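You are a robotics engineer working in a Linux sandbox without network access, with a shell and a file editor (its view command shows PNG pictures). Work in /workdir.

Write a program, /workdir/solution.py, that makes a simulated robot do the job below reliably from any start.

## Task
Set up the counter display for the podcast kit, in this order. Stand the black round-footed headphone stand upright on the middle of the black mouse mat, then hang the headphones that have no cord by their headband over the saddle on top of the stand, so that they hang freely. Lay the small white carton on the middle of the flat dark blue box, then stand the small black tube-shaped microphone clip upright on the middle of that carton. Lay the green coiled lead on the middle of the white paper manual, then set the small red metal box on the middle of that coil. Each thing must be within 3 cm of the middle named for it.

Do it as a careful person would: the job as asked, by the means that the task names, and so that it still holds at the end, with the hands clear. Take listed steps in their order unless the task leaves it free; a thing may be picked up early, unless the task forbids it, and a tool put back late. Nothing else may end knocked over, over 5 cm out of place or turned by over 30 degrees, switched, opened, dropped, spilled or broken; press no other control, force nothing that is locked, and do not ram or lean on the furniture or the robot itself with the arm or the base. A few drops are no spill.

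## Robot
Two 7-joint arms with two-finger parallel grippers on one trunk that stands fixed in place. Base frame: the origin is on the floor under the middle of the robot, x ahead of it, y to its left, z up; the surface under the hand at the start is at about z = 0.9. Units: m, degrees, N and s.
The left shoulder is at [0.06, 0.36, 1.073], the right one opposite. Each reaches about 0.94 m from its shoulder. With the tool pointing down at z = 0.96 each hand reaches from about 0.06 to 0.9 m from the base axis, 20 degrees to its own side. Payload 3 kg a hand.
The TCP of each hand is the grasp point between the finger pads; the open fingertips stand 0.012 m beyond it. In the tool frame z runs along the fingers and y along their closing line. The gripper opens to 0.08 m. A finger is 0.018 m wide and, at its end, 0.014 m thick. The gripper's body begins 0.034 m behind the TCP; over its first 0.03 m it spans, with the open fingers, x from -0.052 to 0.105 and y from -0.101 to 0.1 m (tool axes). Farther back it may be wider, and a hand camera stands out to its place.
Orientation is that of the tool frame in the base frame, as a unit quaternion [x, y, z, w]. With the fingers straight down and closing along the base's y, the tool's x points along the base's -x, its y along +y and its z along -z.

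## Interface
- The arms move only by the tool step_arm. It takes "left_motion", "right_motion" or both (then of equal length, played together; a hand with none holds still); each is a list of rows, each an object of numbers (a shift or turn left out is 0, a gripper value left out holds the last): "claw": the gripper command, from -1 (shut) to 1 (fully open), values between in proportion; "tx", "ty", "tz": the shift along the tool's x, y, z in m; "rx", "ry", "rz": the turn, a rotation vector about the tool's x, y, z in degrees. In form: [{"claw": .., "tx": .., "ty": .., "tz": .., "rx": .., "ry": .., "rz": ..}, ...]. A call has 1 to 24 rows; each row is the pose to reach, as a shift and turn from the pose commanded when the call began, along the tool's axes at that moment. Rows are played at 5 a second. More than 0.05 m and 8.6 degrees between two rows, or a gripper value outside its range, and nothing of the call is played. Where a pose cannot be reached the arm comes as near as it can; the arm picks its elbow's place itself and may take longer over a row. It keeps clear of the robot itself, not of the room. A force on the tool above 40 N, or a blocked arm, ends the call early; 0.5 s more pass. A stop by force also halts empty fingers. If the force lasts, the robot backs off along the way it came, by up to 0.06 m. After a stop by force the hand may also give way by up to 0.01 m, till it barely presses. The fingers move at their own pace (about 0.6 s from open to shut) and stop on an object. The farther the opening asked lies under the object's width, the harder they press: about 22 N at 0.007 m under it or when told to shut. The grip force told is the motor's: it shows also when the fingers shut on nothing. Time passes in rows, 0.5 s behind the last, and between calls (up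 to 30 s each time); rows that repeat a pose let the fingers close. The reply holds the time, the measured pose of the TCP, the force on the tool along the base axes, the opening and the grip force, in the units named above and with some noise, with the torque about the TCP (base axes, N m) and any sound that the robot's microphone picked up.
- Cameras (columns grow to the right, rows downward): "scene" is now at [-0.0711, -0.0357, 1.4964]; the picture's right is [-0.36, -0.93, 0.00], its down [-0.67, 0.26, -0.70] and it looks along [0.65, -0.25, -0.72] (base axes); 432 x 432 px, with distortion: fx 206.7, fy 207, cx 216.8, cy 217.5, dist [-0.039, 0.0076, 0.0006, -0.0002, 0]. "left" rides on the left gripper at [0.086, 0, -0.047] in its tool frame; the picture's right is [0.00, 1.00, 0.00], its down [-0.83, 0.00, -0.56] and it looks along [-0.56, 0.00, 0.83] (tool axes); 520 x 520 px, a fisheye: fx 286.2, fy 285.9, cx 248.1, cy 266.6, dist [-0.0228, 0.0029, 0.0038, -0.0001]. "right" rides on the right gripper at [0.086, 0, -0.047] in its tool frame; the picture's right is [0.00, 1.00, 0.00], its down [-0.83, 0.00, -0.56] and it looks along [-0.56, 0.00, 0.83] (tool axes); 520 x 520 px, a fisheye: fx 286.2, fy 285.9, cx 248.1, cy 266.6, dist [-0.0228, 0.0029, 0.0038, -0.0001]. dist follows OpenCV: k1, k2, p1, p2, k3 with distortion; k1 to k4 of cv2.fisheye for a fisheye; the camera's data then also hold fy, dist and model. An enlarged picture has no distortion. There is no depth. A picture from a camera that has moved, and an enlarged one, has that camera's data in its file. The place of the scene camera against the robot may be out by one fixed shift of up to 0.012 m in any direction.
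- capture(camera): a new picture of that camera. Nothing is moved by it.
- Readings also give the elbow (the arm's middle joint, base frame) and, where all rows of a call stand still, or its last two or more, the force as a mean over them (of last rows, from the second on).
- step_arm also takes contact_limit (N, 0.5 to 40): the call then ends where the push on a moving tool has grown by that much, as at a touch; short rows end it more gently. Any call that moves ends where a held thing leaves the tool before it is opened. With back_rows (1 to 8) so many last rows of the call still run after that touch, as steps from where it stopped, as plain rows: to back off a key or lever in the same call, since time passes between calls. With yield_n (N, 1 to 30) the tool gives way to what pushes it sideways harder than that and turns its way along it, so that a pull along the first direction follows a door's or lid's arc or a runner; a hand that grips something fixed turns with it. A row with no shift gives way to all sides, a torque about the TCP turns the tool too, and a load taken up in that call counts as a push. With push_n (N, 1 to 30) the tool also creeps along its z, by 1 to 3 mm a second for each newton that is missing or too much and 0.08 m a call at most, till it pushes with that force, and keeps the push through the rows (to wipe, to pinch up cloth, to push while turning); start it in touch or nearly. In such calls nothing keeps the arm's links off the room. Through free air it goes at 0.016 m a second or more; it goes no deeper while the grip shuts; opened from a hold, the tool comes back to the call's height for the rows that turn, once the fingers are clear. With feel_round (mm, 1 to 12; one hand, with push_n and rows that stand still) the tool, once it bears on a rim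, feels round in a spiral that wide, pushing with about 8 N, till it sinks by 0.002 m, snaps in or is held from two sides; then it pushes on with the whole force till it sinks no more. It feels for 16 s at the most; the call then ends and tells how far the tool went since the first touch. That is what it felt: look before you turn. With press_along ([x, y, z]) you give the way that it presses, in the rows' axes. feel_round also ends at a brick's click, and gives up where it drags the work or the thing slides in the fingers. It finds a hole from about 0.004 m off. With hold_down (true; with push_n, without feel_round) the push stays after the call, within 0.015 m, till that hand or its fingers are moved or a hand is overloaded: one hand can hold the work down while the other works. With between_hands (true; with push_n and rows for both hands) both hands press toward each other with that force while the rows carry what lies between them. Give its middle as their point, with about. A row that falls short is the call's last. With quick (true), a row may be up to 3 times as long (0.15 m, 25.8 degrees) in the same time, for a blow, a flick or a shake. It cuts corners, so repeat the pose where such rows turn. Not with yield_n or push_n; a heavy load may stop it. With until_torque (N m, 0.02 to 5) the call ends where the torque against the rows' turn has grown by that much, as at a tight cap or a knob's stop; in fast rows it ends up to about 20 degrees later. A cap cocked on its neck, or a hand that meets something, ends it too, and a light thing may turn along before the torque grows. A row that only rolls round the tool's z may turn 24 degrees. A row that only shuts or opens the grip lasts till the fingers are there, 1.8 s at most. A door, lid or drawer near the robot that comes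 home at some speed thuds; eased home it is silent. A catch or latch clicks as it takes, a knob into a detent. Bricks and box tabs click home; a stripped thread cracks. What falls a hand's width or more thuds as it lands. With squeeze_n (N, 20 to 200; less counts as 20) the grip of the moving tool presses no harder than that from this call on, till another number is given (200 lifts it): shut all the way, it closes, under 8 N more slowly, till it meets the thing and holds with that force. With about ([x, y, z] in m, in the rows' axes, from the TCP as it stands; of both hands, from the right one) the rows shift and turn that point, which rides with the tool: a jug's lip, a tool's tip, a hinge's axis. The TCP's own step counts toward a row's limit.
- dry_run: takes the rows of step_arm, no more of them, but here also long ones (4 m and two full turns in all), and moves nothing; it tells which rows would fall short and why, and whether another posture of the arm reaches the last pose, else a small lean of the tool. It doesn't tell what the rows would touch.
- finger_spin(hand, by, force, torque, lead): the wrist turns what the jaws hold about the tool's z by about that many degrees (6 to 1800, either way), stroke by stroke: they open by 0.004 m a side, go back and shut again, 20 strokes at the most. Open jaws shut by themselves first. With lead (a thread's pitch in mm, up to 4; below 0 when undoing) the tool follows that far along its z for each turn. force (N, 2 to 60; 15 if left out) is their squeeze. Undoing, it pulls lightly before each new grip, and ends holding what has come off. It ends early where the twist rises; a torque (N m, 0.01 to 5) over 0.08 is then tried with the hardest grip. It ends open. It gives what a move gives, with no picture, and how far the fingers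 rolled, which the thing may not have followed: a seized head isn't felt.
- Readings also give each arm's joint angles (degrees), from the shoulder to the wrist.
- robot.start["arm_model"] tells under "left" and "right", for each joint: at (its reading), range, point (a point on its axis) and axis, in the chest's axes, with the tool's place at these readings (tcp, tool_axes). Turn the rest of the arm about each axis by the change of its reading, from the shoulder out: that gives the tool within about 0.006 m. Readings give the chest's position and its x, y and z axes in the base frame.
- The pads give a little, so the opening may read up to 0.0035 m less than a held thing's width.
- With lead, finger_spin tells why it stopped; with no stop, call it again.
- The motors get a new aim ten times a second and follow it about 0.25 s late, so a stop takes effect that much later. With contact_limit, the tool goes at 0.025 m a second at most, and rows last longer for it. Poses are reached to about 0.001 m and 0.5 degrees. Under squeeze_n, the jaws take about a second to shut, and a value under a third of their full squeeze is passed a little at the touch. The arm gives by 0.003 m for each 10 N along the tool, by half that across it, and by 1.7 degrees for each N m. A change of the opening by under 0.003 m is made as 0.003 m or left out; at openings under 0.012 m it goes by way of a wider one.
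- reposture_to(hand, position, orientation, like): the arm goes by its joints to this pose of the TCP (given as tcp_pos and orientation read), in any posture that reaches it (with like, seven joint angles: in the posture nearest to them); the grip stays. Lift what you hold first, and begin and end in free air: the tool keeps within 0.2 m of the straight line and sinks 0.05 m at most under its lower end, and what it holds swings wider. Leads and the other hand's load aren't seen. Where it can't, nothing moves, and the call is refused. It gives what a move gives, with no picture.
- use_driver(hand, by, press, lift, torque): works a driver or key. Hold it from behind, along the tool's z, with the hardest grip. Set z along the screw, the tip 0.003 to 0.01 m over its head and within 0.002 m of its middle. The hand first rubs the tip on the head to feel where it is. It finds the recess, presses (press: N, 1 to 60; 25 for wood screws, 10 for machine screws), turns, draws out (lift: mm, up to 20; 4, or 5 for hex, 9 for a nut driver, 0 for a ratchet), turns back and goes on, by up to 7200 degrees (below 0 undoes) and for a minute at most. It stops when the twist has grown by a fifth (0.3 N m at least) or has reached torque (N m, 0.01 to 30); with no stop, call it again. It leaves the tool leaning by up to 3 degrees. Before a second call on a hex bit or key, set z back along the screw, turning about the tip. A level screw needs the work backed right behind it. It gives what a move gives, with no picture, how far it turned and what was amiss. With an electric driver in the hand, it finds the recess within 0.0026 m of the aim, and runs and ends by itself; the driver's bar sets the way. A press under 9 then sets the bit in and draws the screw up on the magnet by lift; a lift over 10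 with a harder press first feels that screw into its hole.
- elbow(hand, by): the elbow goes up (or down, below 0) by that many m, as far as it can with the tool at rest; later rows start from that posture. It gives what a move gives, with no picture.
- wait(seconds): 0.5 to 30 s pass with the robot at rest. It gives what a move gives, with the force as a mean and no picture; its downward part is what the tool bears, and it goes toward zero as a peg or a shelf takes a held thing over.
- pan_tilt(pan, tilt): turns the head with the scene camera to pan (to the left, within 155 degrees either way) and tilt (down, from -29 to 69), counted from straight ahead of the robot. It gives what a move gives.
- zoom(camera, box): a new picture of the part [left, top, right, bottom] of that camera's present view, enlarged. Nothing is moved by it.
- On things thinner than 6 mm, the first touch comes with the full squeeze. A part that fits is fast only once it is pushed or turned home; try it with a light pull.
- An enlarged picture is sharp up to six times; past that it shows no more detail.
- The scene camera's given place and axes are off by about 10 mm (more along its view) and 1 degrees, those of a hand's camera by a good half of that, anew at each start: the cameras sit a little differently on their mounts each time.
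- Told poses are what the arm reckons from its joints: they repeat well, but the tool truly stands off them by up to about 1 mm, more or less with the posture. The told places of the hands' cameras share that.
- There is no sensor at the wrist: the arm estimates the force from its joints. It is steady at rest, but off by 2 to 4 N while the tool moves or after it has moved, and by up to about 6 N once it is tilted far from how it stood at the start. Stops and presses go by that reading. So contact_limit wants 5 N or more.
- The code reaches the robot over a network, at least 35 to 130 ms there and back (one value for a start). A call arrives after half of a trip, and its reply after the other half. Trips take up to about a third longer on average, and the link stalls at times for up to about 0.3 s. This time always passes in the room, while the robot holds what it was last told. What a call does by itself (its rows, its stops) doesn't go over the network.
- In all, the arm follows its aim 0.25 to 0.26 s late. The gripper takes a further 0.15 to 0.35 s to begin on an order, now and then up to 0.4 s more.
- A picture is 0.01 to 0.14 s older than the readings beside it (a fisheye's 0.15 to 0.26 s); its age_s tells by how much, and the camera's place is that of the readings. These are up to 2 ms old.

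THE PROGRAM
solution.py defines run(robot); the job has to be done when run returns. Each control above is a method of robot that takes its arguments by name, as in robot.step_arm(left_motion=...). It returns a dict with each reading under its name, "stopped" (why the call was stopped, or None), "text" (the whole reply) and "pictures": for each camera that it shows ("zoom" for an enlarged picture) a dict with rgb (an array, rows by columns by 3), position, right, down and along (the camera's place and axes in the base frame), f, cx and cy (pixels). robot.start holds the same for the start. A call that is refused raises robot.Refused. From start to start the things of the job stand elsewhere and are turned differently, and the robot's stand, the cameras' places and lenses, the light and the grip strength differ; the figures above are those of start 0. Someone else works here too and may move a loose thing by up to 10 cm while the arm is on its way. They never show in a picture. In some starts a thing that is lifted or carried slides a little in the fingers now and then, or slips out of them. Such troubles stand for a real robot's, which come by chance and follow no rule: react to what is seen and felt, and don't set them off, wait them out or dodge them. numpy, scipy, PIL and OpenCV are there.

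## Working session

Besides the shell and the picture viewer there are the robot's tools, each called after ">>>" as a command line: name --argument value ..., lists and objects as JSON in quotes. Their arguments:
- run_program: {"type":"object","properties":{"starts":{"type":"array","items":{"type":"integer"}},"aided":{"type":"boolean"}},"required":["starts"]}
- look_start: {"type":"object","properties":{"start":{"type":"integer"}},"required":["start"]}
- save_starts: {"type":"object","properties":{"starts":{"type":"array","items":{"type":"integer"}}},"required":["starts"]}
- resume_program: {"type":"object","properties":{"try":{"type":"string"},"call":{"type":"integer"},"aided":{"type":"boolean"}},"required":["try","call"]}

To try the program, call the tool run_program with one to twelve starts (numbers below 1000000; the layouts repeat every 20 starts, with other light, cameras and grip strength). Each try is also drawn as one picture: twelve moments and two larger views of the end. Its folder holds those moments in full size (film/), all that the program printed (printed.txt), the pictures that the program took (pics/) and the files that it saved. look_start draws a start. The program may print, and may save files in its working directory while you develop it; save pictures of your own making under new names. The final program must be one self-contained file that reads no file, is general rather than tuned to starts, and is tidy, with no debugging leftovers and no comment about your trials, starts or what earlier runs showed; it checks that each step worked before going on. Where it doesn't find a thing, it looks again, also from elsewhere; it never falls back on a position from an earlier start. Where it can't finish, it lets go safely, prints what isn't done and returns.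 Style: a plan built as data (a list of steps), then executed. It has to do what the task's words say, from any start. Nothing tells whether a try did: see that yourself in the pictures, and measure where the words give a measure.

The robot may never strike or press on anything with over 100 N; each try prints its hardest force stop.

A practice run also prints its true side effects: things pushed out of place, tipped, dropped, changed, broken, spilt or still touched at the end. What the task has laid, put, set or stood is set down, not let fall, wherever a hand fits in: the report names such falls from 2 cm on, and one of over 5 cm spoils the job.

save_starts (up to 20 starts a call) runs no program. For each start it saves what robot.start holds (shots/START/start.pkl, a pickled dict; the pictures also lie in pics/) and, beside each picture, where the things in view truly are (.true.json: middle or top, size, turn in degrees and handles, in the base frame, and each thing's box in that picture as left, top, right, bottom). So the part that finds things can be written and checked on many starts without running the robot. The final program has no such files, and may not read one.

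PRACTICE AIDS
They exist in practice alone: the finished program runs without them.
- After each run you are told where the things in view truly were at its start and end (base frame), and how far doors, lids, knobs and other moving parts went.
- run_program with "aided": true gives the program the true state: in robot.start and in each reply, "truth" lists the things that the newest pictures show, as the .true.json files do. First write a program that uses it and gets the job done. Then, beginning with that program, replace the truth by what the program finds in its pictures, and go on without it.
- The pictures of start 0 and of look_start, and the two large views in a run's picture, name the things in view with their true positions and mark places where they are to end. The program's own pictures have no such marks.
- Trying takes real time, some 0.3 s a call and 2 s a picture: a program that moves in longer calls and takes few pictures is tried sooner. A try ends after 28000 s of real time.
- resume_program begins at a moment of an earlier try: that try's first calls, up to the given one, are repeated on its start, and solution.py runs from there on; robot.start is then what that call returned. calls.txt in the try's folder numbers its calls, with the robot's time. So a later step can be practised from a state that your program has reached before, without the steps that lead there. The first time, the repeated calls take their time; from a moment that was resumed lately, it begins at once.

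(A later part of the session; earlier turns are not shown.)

View /workdir/view/m0.png

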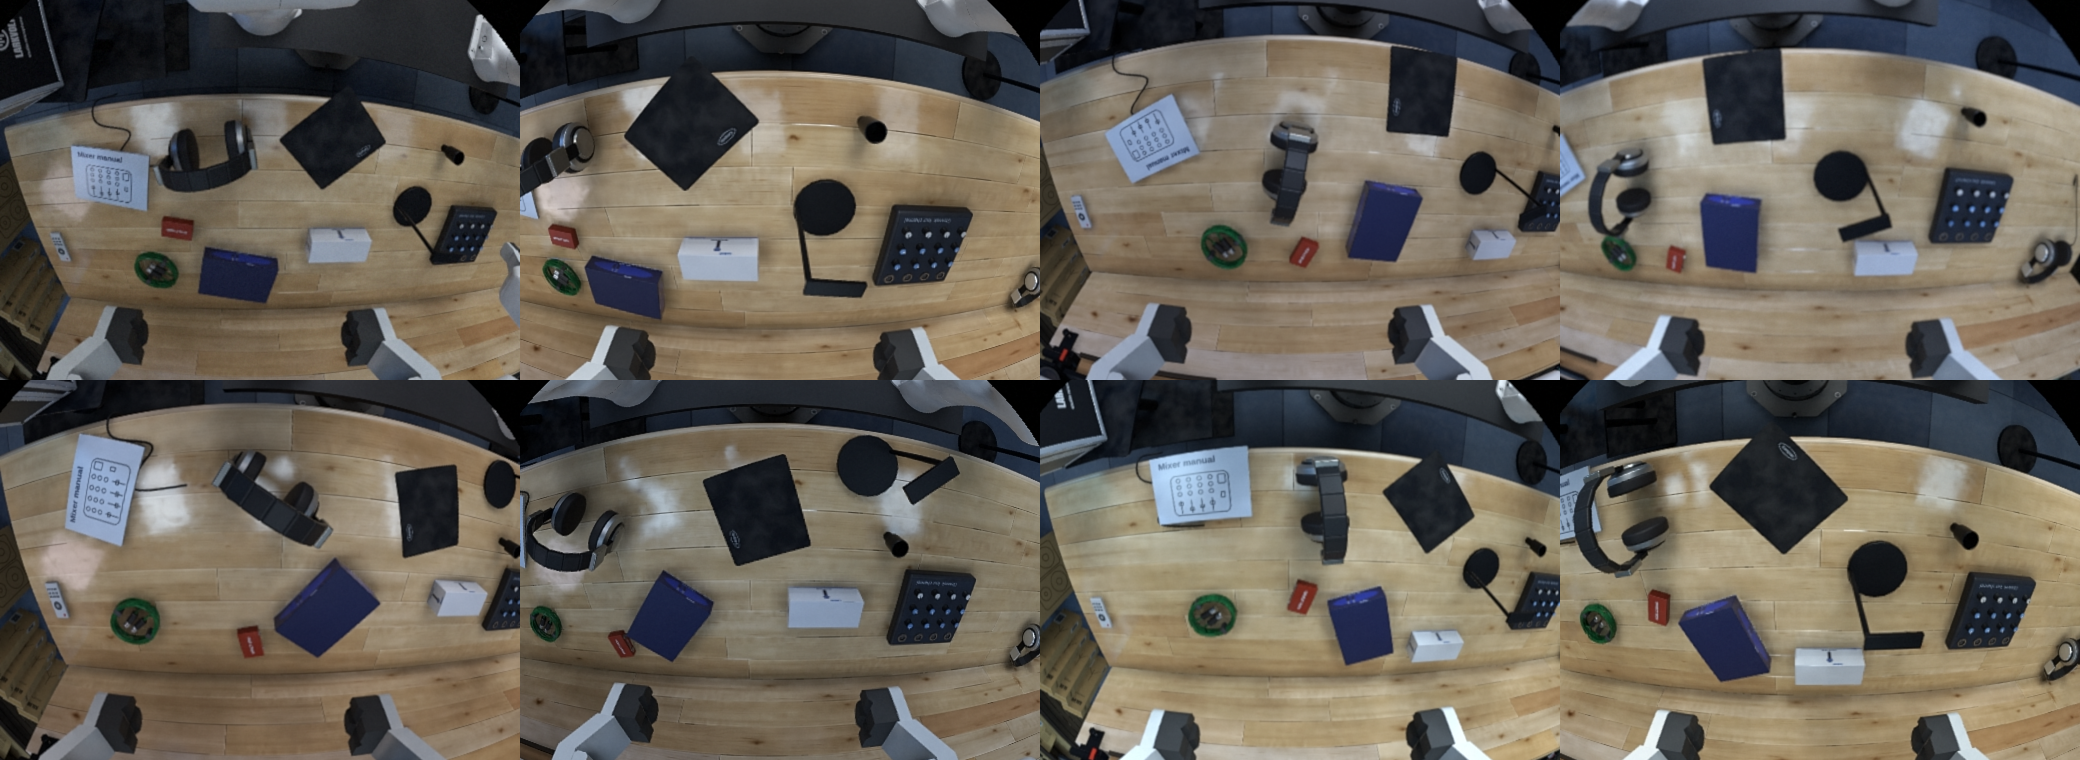

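View /workdir/view/m1.png

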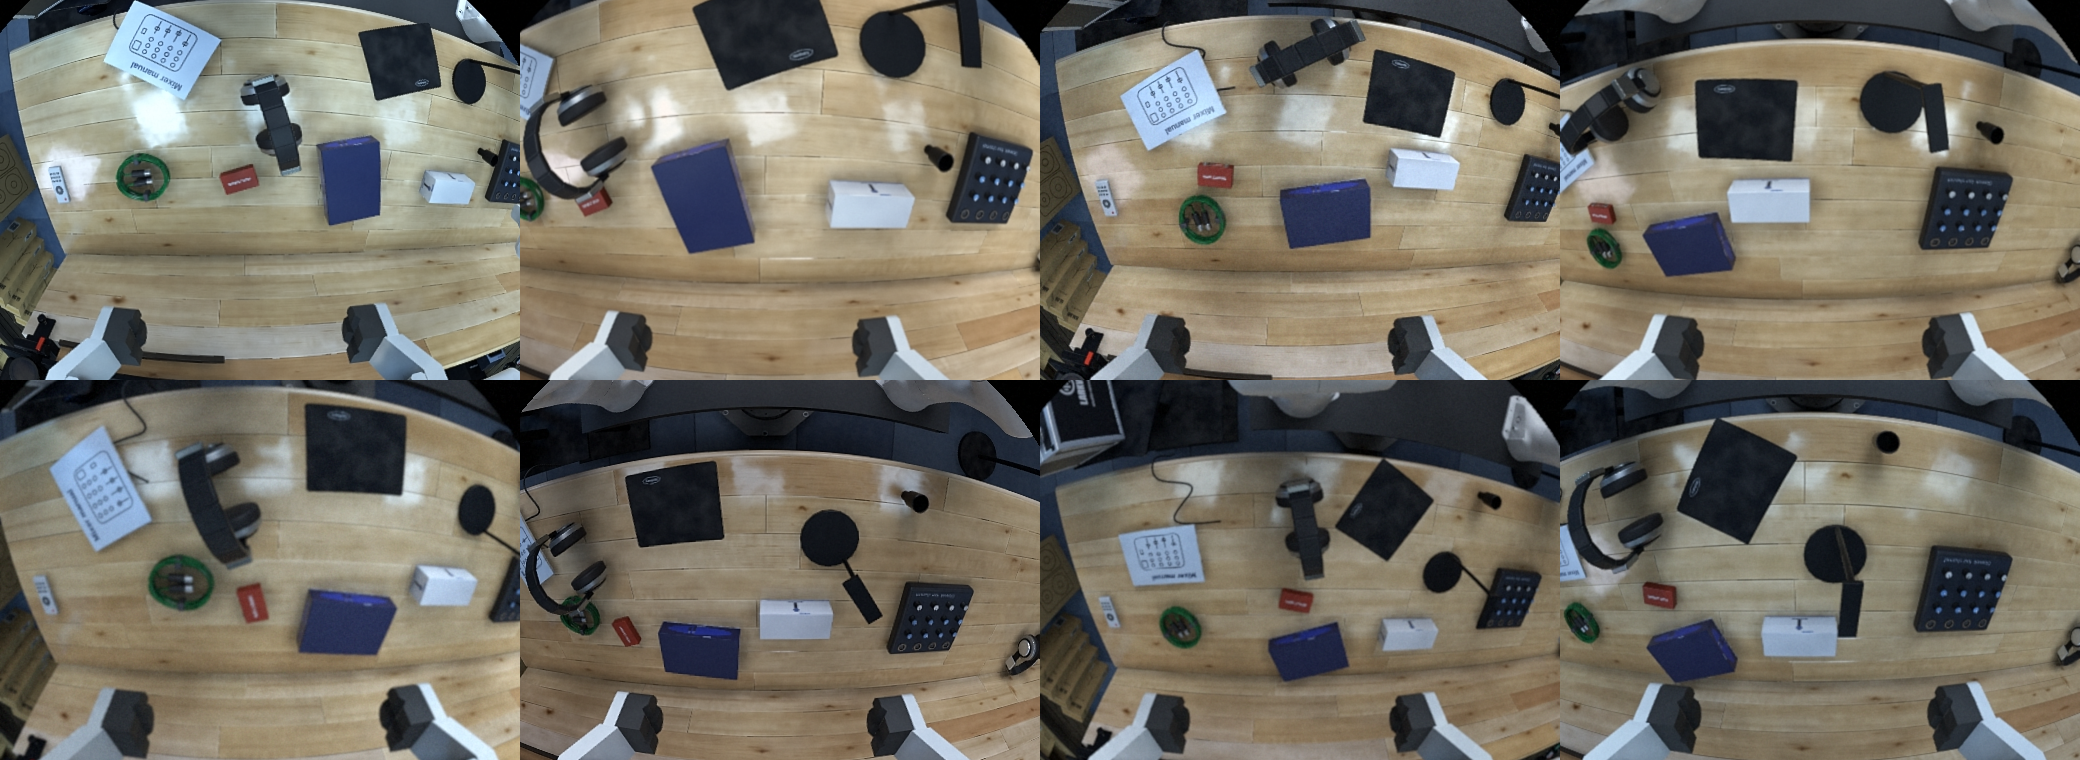

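View /workdir/view/m2.png

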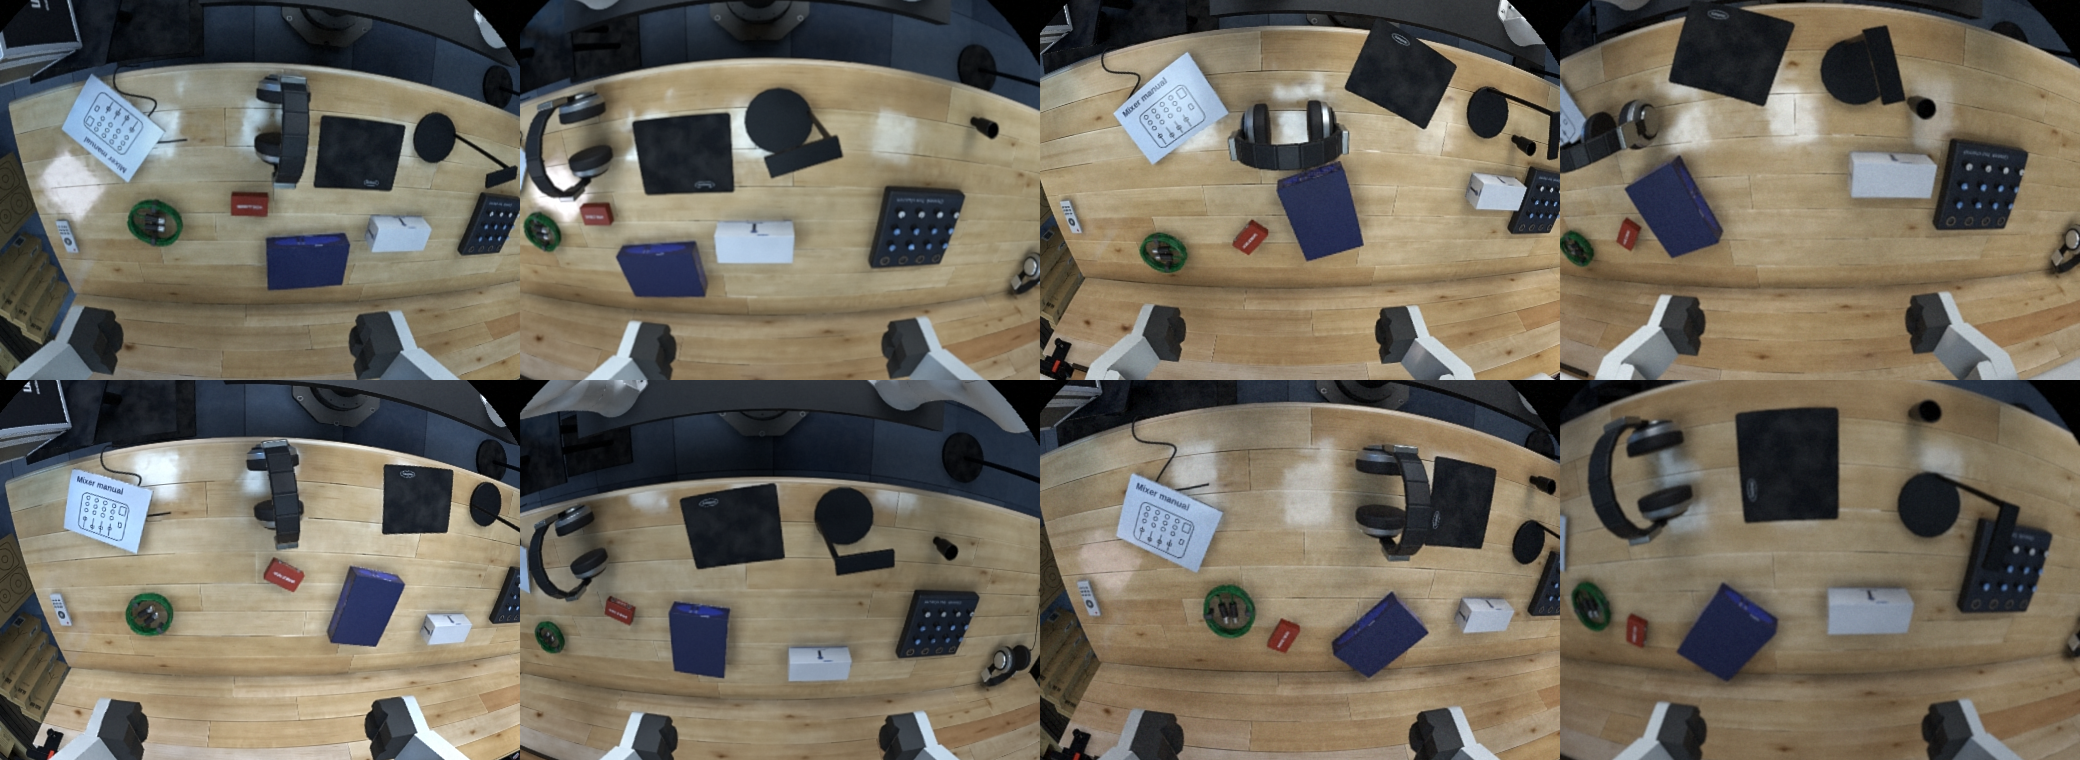

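View /workdir/view/m3.png

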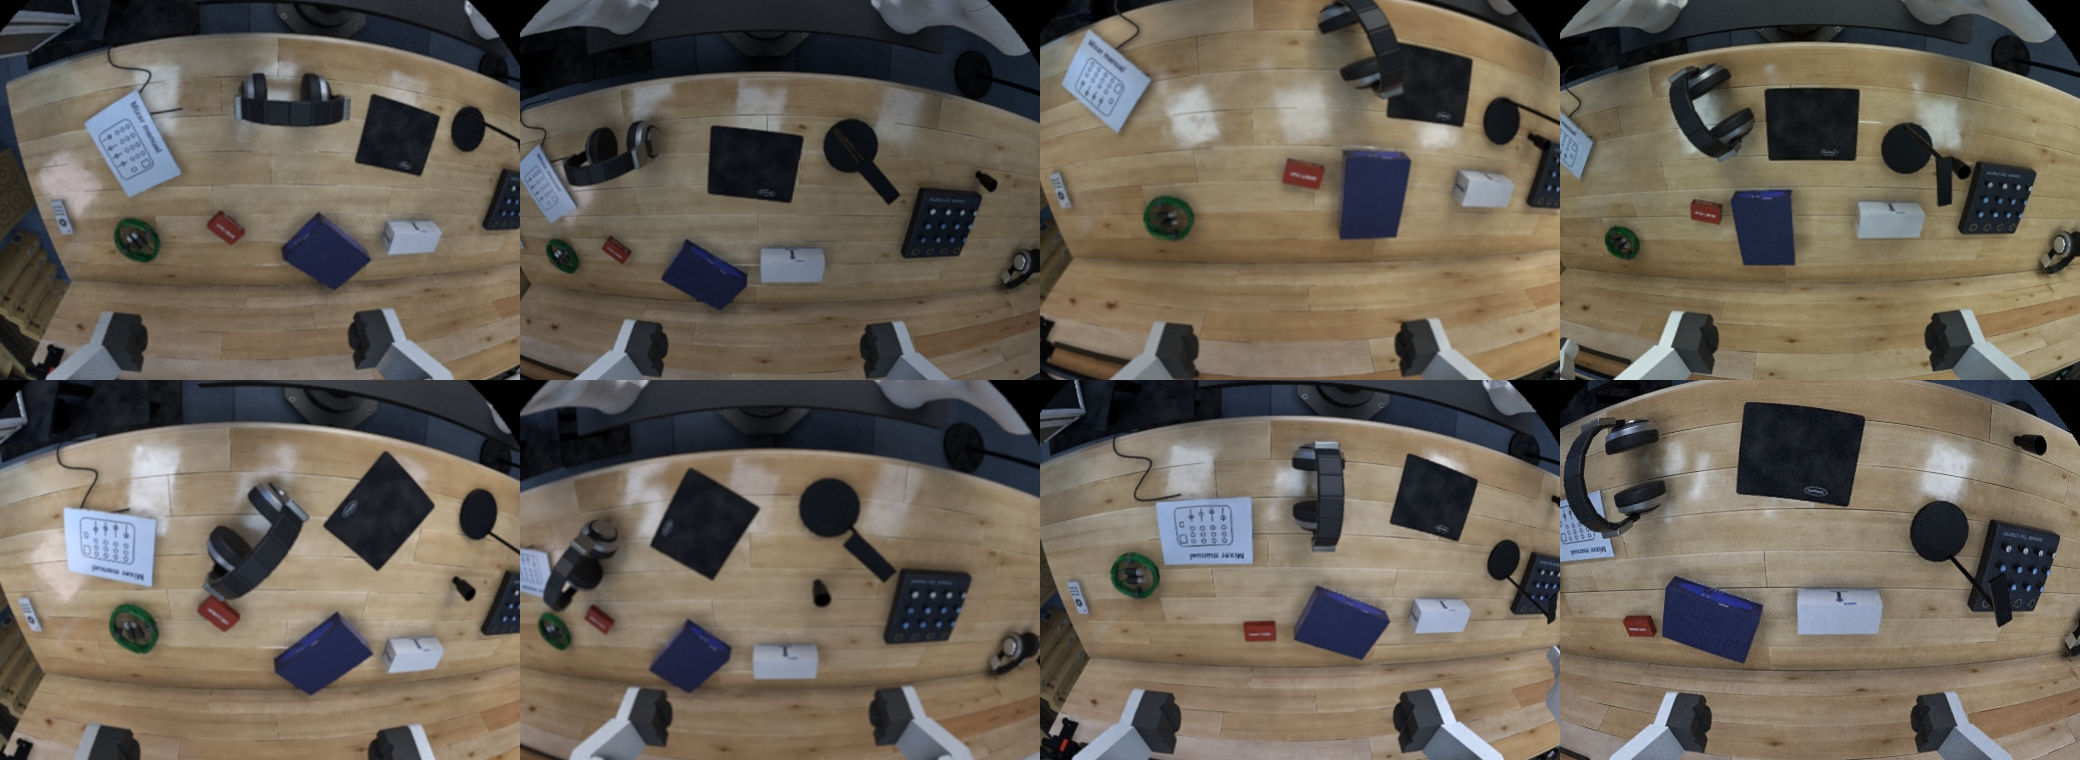

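View /workdir/view/m4.png

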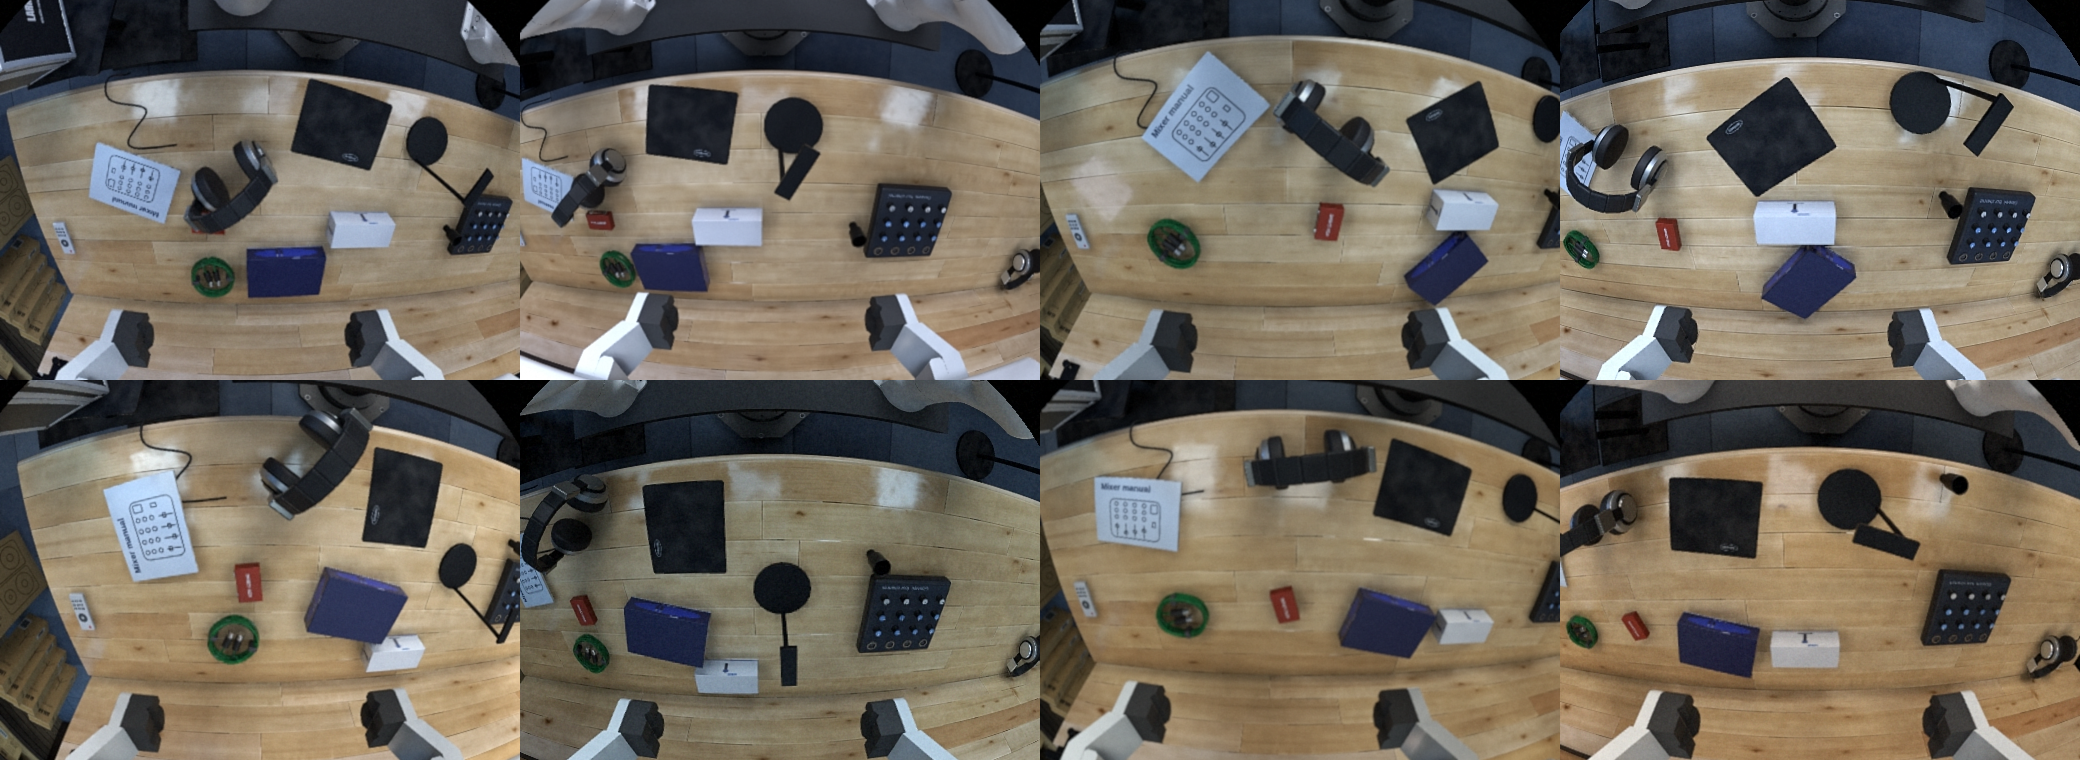

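```bash
cd /workdir; cat > dev/explib.py <<'E'
import numpy as np, pickle, time
from scipy.spatial.transform import Rotation as Rot
DOWN=np.diag([-1.,1,-1])
def Rz(d): return Rot.from_euler('z',d,degrees=True).as_matrix()
def Ry(d): return Rot.from_euler('y',d,degrees=True).as_matrix()
def Rx(d): return Rot.from_euler('x',d,degrees=True).as_matrix()
class X:
    def __init__(s,robot):
        s.r=robot; s.last=robot.start; s.saved=[]
    def pose(s,h):
        return np.array(s.last[h+'_tcp_pos']), Rot.from_quat(s.last[h+'_orientation']).as_matrix()
    def call(s,name,**k):
        t=time.time()
        r=getattr(s.r,name)(**k)
        if 'left_tcp_pos' in r: s.last=r
        print(name, 'real %.1f'%(time.time()-t), 'clock',r.get('clock'), 'stopped',r.get('stopped'), list(r.get('pictures',{}).keys()))
        return r
    def rows(s,h,p,R,claw=None,step=0.045,turn=8):
        p0,R0=s.pose(h)
        d=R0.T@(np.array(p)-p0); rv=Rot.from_matrix(R0.T@R).as_rotvec(degrees=True)
        n=int(max(1,np.ceil(np.linalg.norm(d)/step),np.ceil(np.linalg.norm(rv)/turn)))
        rows=[]
        for i in range(1,n+1):
            a=i/n
            row=dict(zip(['tx','ty','tz','rx','ry','rz'],map(float,np.r_[d*a,rv*a])))
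            if claw is not None: row['claw']=claw
            rows.append(row)
        return rows
    def move(s,h,p,R,claw=None,step=0.045,turn=8,**k):
        while True:
            rows=s.rows(h,p,R,claw,step,turn)
            r=s.call('step_arm',**{h+'_motion':rows[:24]},**k)
            if len(rows)<=24 or r['stopped']: break
        p1,R1=s.pose(h)
        print('  err',np.round(p1-p,4),np.round(Rot.from_matrix(R1.T@R).as_rotvec(degrees=True),1),'q',r[h+'_joint angles'],'F',r[h+'_ft_force'],'w',r[h+'_width'])
        return r
    def keep(s,tag,r):
        s.saved.append((tag,{k:v for k,v in r.items()}))
    def dump(s,name='rec.pkl'):
        pickle.dump(s.saved,open(name,'wb'))
def T(r): return {t['name']:t for t in r['truth']}
E
cat > dev/e1.py <<'E'
def run(robot):
    x=X(robot); print(robot.start.keys()); print(type(robot.start['truth']))
    t=T(robot.start)
    for pan,tilt in [(-80,30),(-40,15),(0,15),(40,15),(80,30)]:
        r=x.call('pan_tilt',pan=pan,tilt=tilt); x.keep('pan',r)
    print(r['text'])
    c=np.array(t['headphone stand']['centre'])
    r=x.move('left',[c[0]-0.15,c[1],1.25],DOWN); x.keep('stand',r); print(r['text'])
    r=x.call('zoom',camera='left',box=[130,60,390,320]); x.keep('z',r); print(r['text']); print({k:v for k,v in r['pictures']['zoom'].items() if k!='rgb'}, r['pictures']['zoom']['rgb'].shape)
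    r=x.call('capture',camera='left'); x.keep('c',r); print(r['text'])
    rows=x.rows('left',[0.95,0,1.1],DOWN,step=5,turn=200)
    r=x.call('dry_run',left_motion=rows); print(r['text'], r.keys())
    x.dump()
E
cat dev/explib.py dev/e1.py > solution.py
```

```text
(no output)
```

>>> run_program --starts '[0]' --aided true

```text
start 0: the program ran to its end; ended at 10 s after 9 calls; force stops 0; side effects: none; picture: runs/002_start0/film.png
truly, at the start (base frame, m): headphone stand middle [0.524, 0.048, 1.011], turned 173.0 degrees; mouse mat middle [0.362, -0.203, 0.901], turned -48.0 degrees; spare headphones middle [0.371, -0.469, 1.004], turned 99.0 degrees; headphone stand saddle top [0.524, 0.048, 1.121], turned 173.0 degrees; microphone carton middle [0.631, -0.161, 0.93], turned 0.0 degrees; adapter box middle [0.745, -0.424, 0.925], turned 168.0 degrees; microphone clip middle [0.349, 0.101, 0.935], turned 75.0 degrees; coiled lead middle [0.74, -0.658, 0.915], turned 140.0 degrees; manual middle [0.447, -0.734, 0.907], turned 78.0 degrees; direct box middle [0.594, -0.572, 0.912], turned 80.0 degrees
truly, at the end (base frame, m): headphone stand middle [0.524, 0.048, 1.011], turned 173.0 degrees; mouse mat middle [0.362, -0.203, 0.901], turned -48.0 degrees; spare headphones middle [0.371, -0.469, 1.004], turned 99.0 degrees; headphone stand saddle top [0.524, 0.048, 1.121], turned 173.0 degrees; microphone carton middle [0.631, -0.161, 0.93], turned 0.0 degrees; adapter box middle [0.745, -0.424, 0.925], turned 168.0 degrees; microphone clip middle [0.349, 0.101, 0.935], turned 75.0 degrees; coiled lead middle [0.74, -0.658, 0.915], turned 140.0 degrees; manual middle [0.447, -0.734, 0.907], turned 78.0 degrees; direct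 box middle [0.594, -0.572, 0.912], turned 80.0 degrees; channel four level knob middle [0.553, 0.219, 0.944], turned to 110.0 degrees (shut 0.0, open 270.0); channel four bass knob middle [0.596, 0.219, 0.944], turned to 70.0 degrees (shut 0.0, open 270.0); channel three level knob middle [0.553, 0.269, 0.944], turned to 160.0 degrees (shut 0.0, open 270.0); channel three bass knob middle [0.596, 0.269, 0.944], turned to 110.0 degrees (shut 0.0, open 270.0); channel four treble knob middle [0.639, 0.219, 0.944], turned to 135.0 degrees (shut 0.0, open 270.0); channel two level knob middle [0.553, 0.319, 0.944], turned to 135.0 degrees (shut 0.0, open 270.0)
truly, parts that move: channel four level knob turns from 0 (shut) to 270 (open) degrees: 110 at the start, 110 to 110 on the way, 110 at the end; channel four bass knob turns from 0 (shut) to 270 (open) degrees: 70 at the start, 70 to 70 on the way, 70 at the end; channel three level knob turns from 0 (shut) to 270 (open) degrees: 160 at the start, 160 to 160 on the way, 160 at the end; channel three bass knob turns from 0 (shut) to 270 (open) degrees: 110 at the start, 110 to 110 on the way, 110 at the end; channel four treble knob turns from 0 (shut) to 270 (open) degrees: 135 at the start, 135 to 135 on the way, 135 at the end; channel two level knob turns from 0 (shut) to 270 (open) degrees: 135 at the start, 135 to 135 on the way, 135 at the end
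ped None []
pan_tilt real 5.6 clock 6.6 stopped None []
pan_tilt real 4.2 clock 8.2 stopped None []
clock: 8.2
left_tcp_pos: [0.3302, -0.0642, 1.3366]
left_orientation: [0.0, 1.0, 0.0, 0.0]
left_ft_force: [0.0, 0.0, 0.0]
left_ft_torque: [0.02, 0.02, 0.0]
left_width: 0.0801
left_grip_force: 0.1
left_joint angles: [53.6, -5.7, 3.6, 85.7, 0.4, 100.0, 57.3]
left_elbow: [0.086, 0.316, 1.396]
right_tcp_pos: [0.2788, -0.3973, 1.4384]
right_orientation: [0.0, 1.0, 0.001, -0.001]
right_ft_force: [-0.1, 0.0, -0.1]
right_ft_torque: [0.0, 0.02, -0.02]
right_width: 0.0801
right_grip_force: 0.0
right_joint angles: [5.8, -41.0, -5.9, 97.3, -4.6, 123.5, -1.1]
right_elbow: [-0.0839, -0.3829, 1.365]
chest position: [0.0001, 0.0001, 1.0731]
chest axes: [[1.0, 0.0, 0.0], [0.0, 1.0, 0.0], [0.0, 0.0, 1.0]]
head pan, tilt: [80.1, 30.0]
step_arm real 4.4 clock 9.7 stopped None []
  err [ 0.0003 -0.0002  0.0002] [-0.2  0.   0. ] q [48.0, -20.6, -2.7, 114.1, -0.8, 86.4, 45.5] F [0.7, -0.9, 0.7] w 0.0801
clock: 9.7
left_tcp_pos: [0.3743, 0.0478, 1.2502]
left_orientation: [0.0, 1.0, -0.002, 0.0]
left_ft_force: [0.7, -0.9, 0.7]
left_ft_torque: [0.11, 0.31, -0.05]
left_width: 0.0801
left_grip_force: 0.1
left_joint angles: [48.0, -20.6, -2.7, 114.1, -0.8, 86.4, 45.5]
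left_elbow: [0.0401, 0.3881, 1.3981]
right_tcp_pos: [0.2786, -0.3976, 1.4384]
right_orientation: [0.001, 1.0, 0.001, -0.001]
right_ft_force: [-0.3, -0.3, 0.1]
right_ft_torque: [-0.05, 0.09, 0.03]
right_width: 0.0801
right_grip_force: 0.0
right_joint angles: [5.8, -41.0, -5.9, 97.3, -4.6, 123.5, -1.1]
right_elbow: [-0.0839, -0.3829, 1.365]
left joints allow a turn about the tool's z of: [310.0, -80.0]
chest position: [-0.0, -0.0001, 1.0731]
chest axes: [[1.0, 0.0001, 0.0001], [-0.0001, 1.0, 0.0002], [-0.0001, -0.0002, 1.0]]
head pan, tilt: [80.1, 30.0]
zoom real 2.6 clock None stopped None ['zoom']
1.45 times; it has an f, cx and cy of its own
{'position': array([0.2882, 0.0489, 1.2969]), 'right': array([-3.e-04,  1.e+00, -9.e-04]), 'down': array([8.269e-01, 8.000e-04, 5.624e-01]), 'along': array([ 5.624e-01, -6.000e-04, -8.269e-01]), 'f': 414.4, 'cx': 230.8, 'cy': 427.3, 'age_s': 0.23} (520, 520, 3)
capture real 2.2 clock None stopped None ['left']
taken
dry_run real 1.7 clock None stopped None []
left hand would fall short: row 1 (row 1: the arm is stretched; short by 0.235 m and 0.0 degrees; no clear posture reaches the last pose from here) dict_keys(['stopped', 'text', 'left hand would fall short', 'truth', 'pictures'])
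```

```bash
cd /workdir; ls -R runs/002_start0 | head -50; head -12 runs/002_start0/printed.txt; cat runs/002_start0/calls.txt
```

```text
runs/002_start0:
calls.txt
film
film.png
pics
printed.txt
rec.pkl
solution.py

runs/002_start0/film:
00_0s.png
01_0s.png
02_5s.png
03_5s.png
04_5s.png
05_5s.png
06_10s.png
07_10s.png
08_10s.png
09_10s.png
10_10s.png
11_10s.png

runs/002_start0/pics:
000_left.json
000_left.png
000_right.json
000_right.png
000_scene.json
000_scene.png
008_zoom.json
008_zoom.png
009_left.json
009_left.png
dict_keys(['stopped', 'text', 'clock', 'left_tcp_pos', 'left_orientation', 'left_ft_force', 'left_ft_torque', 'left_width', 'left_grip_force', 'left_joint angles', 'left_elbow', 'right_tcp_pos', 'right_orientation', 'right_ft_force', 'right_ft_torque', 'right_width', 'right_grip_force', 'right_joint angles', 'right_elbow', 'chest position', 'chest axes', 'head pan, tilt', 'truth', 'pictures', 'arm_model'])
<class 'list'>
pan_tilt real 4.2 clock 1.8 stopped None []
pan_tilt real 4.3 clock 3.4 stopped None []
pan_tilt real 3.4 clock 5.0 stopped None []
pan_tilt real 5.6 clock 6.6 stopped None []
pan_tilt real 4.2 clock 8.2 stopped None []
clock: 8.2
left_tcp_pos: [0.3302, -0.0642, 1.3366]
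left_orientation: [0.0, 1.0, 0.0, 0.0]
left_ft_force: [0.0, 0.0, 0.0]
left_ft_torque: [0.02, 0.02, 0.0]
1 1.8 s pan_tilt
2 3.4 s pan_tilt
3 5.0 s pan_tilt
4 6.6 s pan_tilt
5 8.2 s pan_tilt
6 9.7 s step_arm
7 9.8 s zoom
8 10.0 s capture
9 10.1 s dry_run
```

View /workdir/runs/002_start0/film.png

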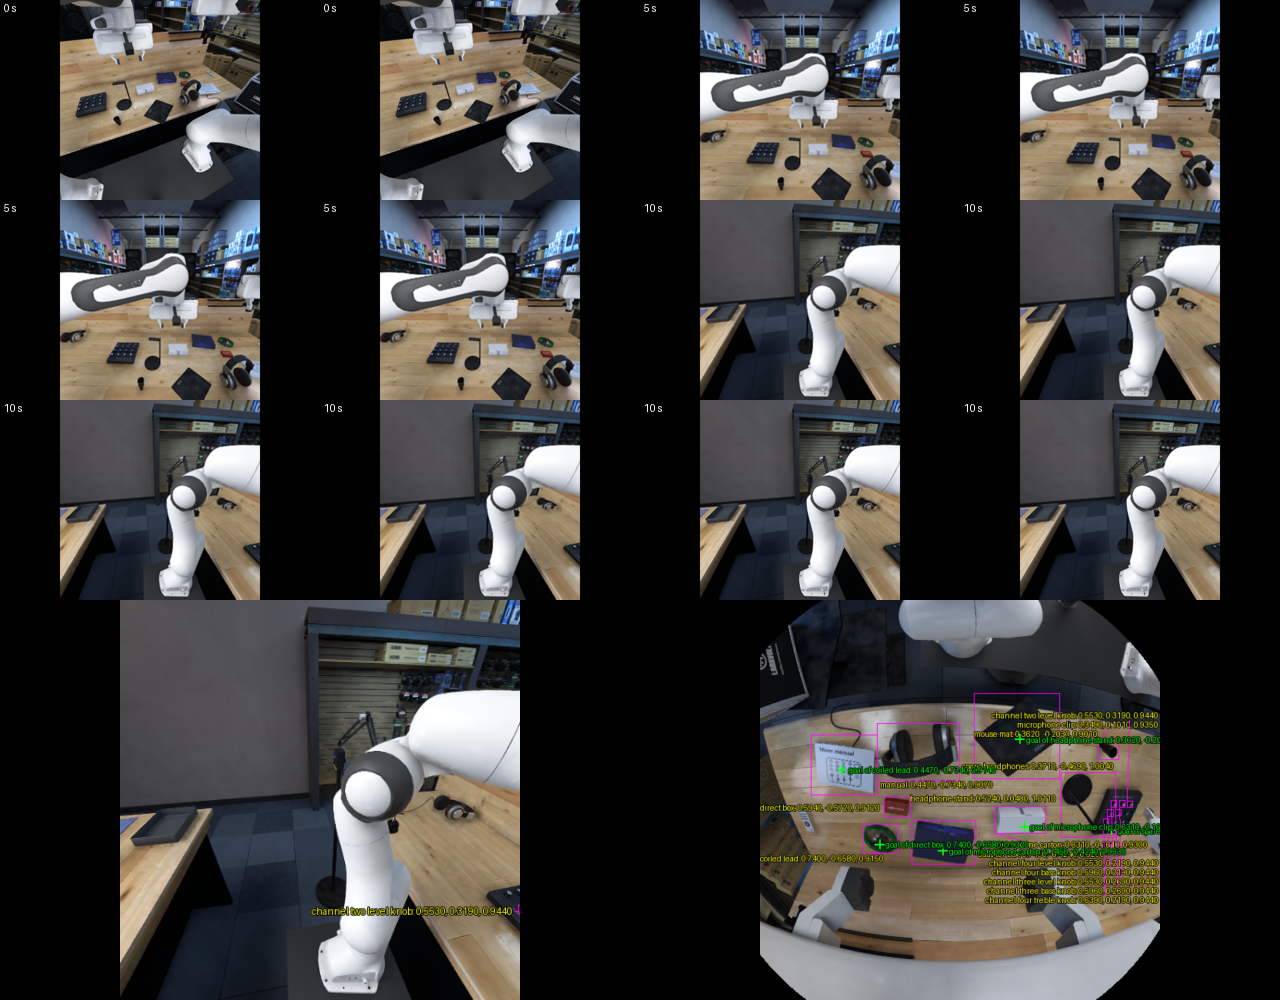

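```bash
cd /workdir; cat >> dev/explib.py <<'E'
import cv2
def project(pic,P):
    P=np.atleast_2d(P)-pic['position']
    x,y,z=P@pic['right'],P@pic['down'],P@pic['along']
    f=pic['f']; fy=pic.get('fy',f)
    if pic.get('model')=='fisheye':
        r=np.hypot(x,y); th=np.arctan2(r,z); k=pic['dist']; t2=th*th
        s=th*(1+t2*(k[0]+t2*(k[1]+t2*(k[2]+t2*k[3]))))/np.maximum(r,1e-9)
        return np.c_[pic['cx']+f*x*s,pic['cy']+fy*y*s]
    x=x/z;y=y/z
    if pic.get('model')=='radial':
        k=pic['dist']; r2=x*x+y*y; g=1+r2*(k[0]+r2*(k[1]+r2*k[4]))
        x,y=x*g+2*k[2]*x*y+k[3]*(r2+2*x*x), y*g+k[2]*(r2+2*y*y)+2*k[3]*x*y
    return np.c_[pic['cx']+f*x,pic['cy']+fy*y]
CAM=np.array([0.086,0,-0.047])
def lookpose(target,dist,az,el):
    """camera at dist from target, looking along azimuth az, el degrees below the horizontal"""
    d=Rz(az)@np.array([np.cos(np.radians(el)),0,-np.sin(np.radians(el))])
    R=Rz(az)@Ry(el-55.8)@DOWN
    return np.array(target)-d*dist-R@CAM,R
def shoot(x,h,tag,target,rad,full=False):
    p,R=x.pose(h); base=dict(x.r.start['pictures'][h]); R0=Rot.from_quat(x.r.start[h+'_orientation']).as_matrix()
    for k in ('right','down','along'): base[k]=R@R0.T@base[k]
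    base['position']=p+R@CAM
    c=project(base,target)[0]; w=286*np.arctan(rad/np.linalg.norm(base['position']-target))
    box=[int(max(0,c[0]-w)),int(max(0,c[1]-w)),int(min(519,c[0]+w)),int(min(519,c[1]+w))]
    r=x.call('zoom',camera=h,box=box); x.saved.append((tag,r['pictures']['zoom']))
    if full:
        r=x.call('capture',camera=h); x.saved.append((tag+'_full',r['pictures'][h]))
E
cat > dev/e2.py <<'E'
def run(robot):
    x=X(robot)
    stand=np.array([0.524,0.048,1.011]); hp=np.array([0.371,-0.469,1.004]); clip=np.array([0.349,0.101,0.935]); coil=np.array([0.74,-0.658,0.915]); red=np.array([0.594,-0.572,0.912]); carton=np.array([0.631,-0.161,0.93])
    def look(h,tag,t,d,az,el,rad,full=False):
        p,R=lookpose(t,d,az,el); x.move(h,p,R); shoot(x,h,tag,t,rad,full)
    x.move('right',[0.3,-0.5,1.4],DOWN)
    look('left','stand1',stand,0.36,-7,45,0.14,True)
    look('left','stand2',stand,0.36,-83,35,0.14,True)
    look('left','saddle1',stand+[0,0,0.1],0.2,-83,35,0.07)
    look('left','saddle2',stand+[0,0,0.1],0.2,-83,80,0.08)
    look('left','saddle3',stand+[0,0,0.1],0.2,-7,35,0.08)
    look('left','clip1',clip,0.33,-60,55,0.06)
    look('left','clip2',clip,0.25,-90,35,0.06)
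    x.move('left',[0.3,0.35,1.35],Rz(-45)@DOWN)
    look('right','hp1',hp,0.36,9,50,0.14,True)
    look('right','hp2',hp,0.36,99,35,0.14,True)
    look('right','hp3',hp,0.36,99,88,0.13)
    look('right','hp4',hp+[0,0,0.07],0.25,45,45,0.1)
    look('right','coil1',coil,0.25,0,80,0.085,True)
    look('right','coil2',coil,0.3,0,50,0.085,True)
    look('right','red',red,0.3,-20,60,0.06)
    for pan,tilt in [(-80,30),(0,15)]:
        r=x.call('pan_tilt',pan=pan,tilt=tilt); r=x.call('capture',camera='scene'); x.saved.append(('scene',r['pictures']['scene']))
    x.dump()
E
cat dev/explib.py dev/e2.py > solution.py
```

```text
(no output)
```

>>> run_program --starts '[0]'

```text
start 0: the program ran to its end; ended at 41 s after 40 calls; force stops 0; side effects: boom upper was changed; picture: runs/003_start0/film.png
truly, at the start (base frame, m): headphone stand middle [0.524, 0.048, 1.011], turned 173.0 degrees; mouse mat middle [0.362, -0.203, 0.901], turned -48.0 degrees; spare headphones middle [0.371, -0.469, 1.004], turned 99.0 degrees; headphone stand saddle top [0.524, 0.048, 1.121], turned 173.0 degrees; microphone carton middle [0.631, -0.161, 0.93], turned 0.0 degrees; adapter box middle [0.745, -0.424, 0.925], turned 168.0 degrees; microphone clip middle [0.349, 0.101, 0.935], turned 75.0 degrees; coiled lead middle [0.74, -0.658, 0.915], turned 140.0 degrees; manual middle [0.447, -0.734, 0.907], turned 78.0 degrees; direct box middle [0.594, -0.572, 0.912], turned 80.0 degrees
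truly, at the end (base frame, m): headphone stand middle [0.524, 0.048, 1.011], turned 173.0 degrees; mouse mat middle [0.362, -0.203, 0.901], turned -48.0 degrees; spare headphones middle [0.371, -0.469, 1.004], turned 99.0 degrees; headphone stand saddle top [0.524, 0.048, 1.121], turned 173.0 degrees; microphone carton middle [0.631, -0.161, 0.93], turned 0.0 degrees; adapter box middle [0.745, -0.424, 0.925], turned 168.0 degrees; microphone clip middle [0.349, 0.101, 0.935], turned 75.0 degrees; coiled lead middle [0.74, -0.658, 0.915], turned 140.0 degrees; manual middle [0.447, -0.734, 0.907], turned 78.0 degrees; direct box middle [0.594, -0.572, 0.912], turned 80.0 degrees; offcut of cable middle [0.338, -0.703, 0.883]
truly, parts that move: rear case latch turns from 0 (shut) to 80 (open) degrees: -0 at the start, -0 to -0 on the way, -0 at the end; channel four level knob turns from 0 (shut) to 270 (open) degrees: 110 at the start, 110 to 110 on the way, 110 at the end; channel three level knob turns from 0 (shut) to 270 (open) degrees: 160 at the start, 160 to 160 on the way, 160 at the end; channel four bass knob turns from 0 (shut) to 270 (open) degrees: 70 at the start, 70 to 70 on the way, 70 at the end; channel three bass knob turns from 0 (shut) to 270 (open) degrees: 110 at the start, 110 to 110 on the way, 110 at the end; channel four treble knob turns from 0 (shut) to 270 (open) degrees: 135 at the start, 135 to 135 on the way, 135 at the end; channel two level knob turns from 0 (shut) to 270 (open) degrees: 135 at the start, 135 to 135 on the way, 135 at the end; channel two bass knob turns from 0 (shut) to 270 (open) degrees: 160 at the start, 160 to 160 on the way, 160 at the end
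None []
  err [0.0001 0.0002 0.0007] [ 0.3 -0.2 -0.1] q [84.6, -62.4, -32.0, 146.3, -28.3, 91.2, 7.3] F [0.5, 0.1, 0.3] w 0.0801
zoom real 1.9 clock None stopped None ['zoom']
step_arm real 4.3 clock 16.6 stopped None []
  err [-0.0011 -0.0001  0.0003] [-0.4 -0.   0.3] q [82.5, -81.9, -57.0, 159.2, -47.0, 74.6, -25.6] F [-0.9, -0.6, -0.1] w 0.0801
zoom real 2.1 clock None stopped None ['zoom']
step_arm real 5.7 clock 19.2 stopped None []
  err [-0.0012 -0.0005 -0.0006] [0.2 0.4 0.2] q [68.8, -60.5, -23.0, 115.6, -23.5, 120.3, -0.3] F [-0.2, 0.6, 0.7] w 0.0801
step_arm real 3.8 clock 20.6 stopped None []
  err [ 0.001   0.0002 -0.0006] [-0.1  0.1  0.3] q [3.7, -71.0, -19.1, 141.8, -17.1, 101.6, -17.3] F [0.6, -1.3, 2.4] w 0.0801
zoom real 2.1 clock None stopped None ['zoom']
capture real 2.6 clock None stopped None ['right']
step_arm real 6.8 clock 23.9 stopped None []
  err [-0.0008 -0.001   0.0007] [ 0.2 -0.   0.1] q [55.6, -59.7, -65.1, 104.3, -32.7, 108.7, -102.3] F [-0.6, 0.4, -0.4] w 0.0801
zoom real 2.1 clock None stopped None ['zoom']
capture real 2.2 clock None stopped None ['right']
step_arm real 4.9 clock 26.3 stopped None []
  err [ 0.0008 -0.0003  0.0002] [ 0.  -0.2 -0.7] q [43.0, -51.3, -18.8, 131.5, -46.6, 107.4, -76.6] F [-0.1, -1.9, 0.8] w 0.0801
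zoom real 1.8 clock None stopped None ['zoom']
step_arm real 6.6 clock 29.1 stopped None []
  err [0.0005 0.0004 0.0001] [ 0.3 -0.1  0.3] q [25.8, -67.4, -36.1, 136.5, -26.3, 96.0, -42.9] F [-0.1, -1.1, 0.6] w 0.0801
zoom real 2.1 clock None stopped None ['zoom']
step_arm real 5.7 clock 32.8 stopped None []
  err [-0.0608  0.0179  0.0187] [-0.7  4.6  6. ] q [149.1, -57.2, -144.8, 26.9, -35.8, 118.6, -23.8] F [0.3, -0.7, 0.2] w 0.0801
zoom real 2.4 clock None stopped None ['zoom']
capture real 1.7 clock None stopped None ['right']
step_arm real 5.1 clock 34.7 stopped None []
  err [ 0.0001  0.     -0.0007] [ 0.1 -0.4  0.1] q [96.8, -28.4, -113.0, 95.3, -25.8, 69.2, -11.6] F [-0.7, 0.0, -0.5] w 0.0801
zoom real 1.9 clock None stopped None ['zoom']
capture real 2.1 clock None stopped None ['right']
step_arm real 3.0 clock 36.6 stopped None []
  err [-0.001  -0.0017 -0.0003] [ 0.3  0.7 -0.2] q [83.3, 20.5, -112.7, 118.0, 19.2, 74.7, -16.9] F [0.5, -2.2, 0.0] w 0.0801
zoom real 1.7 clock None stopped None ['zoom']
pan_tilt real 2.9 clock 38.6 stopped None []
capture real 1.9 clock None stopped None ['scene']
pan_tilt real 2.9 clock 40.8 stopped None []
capture real 1.7 clock None stopped None ['scene']
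```

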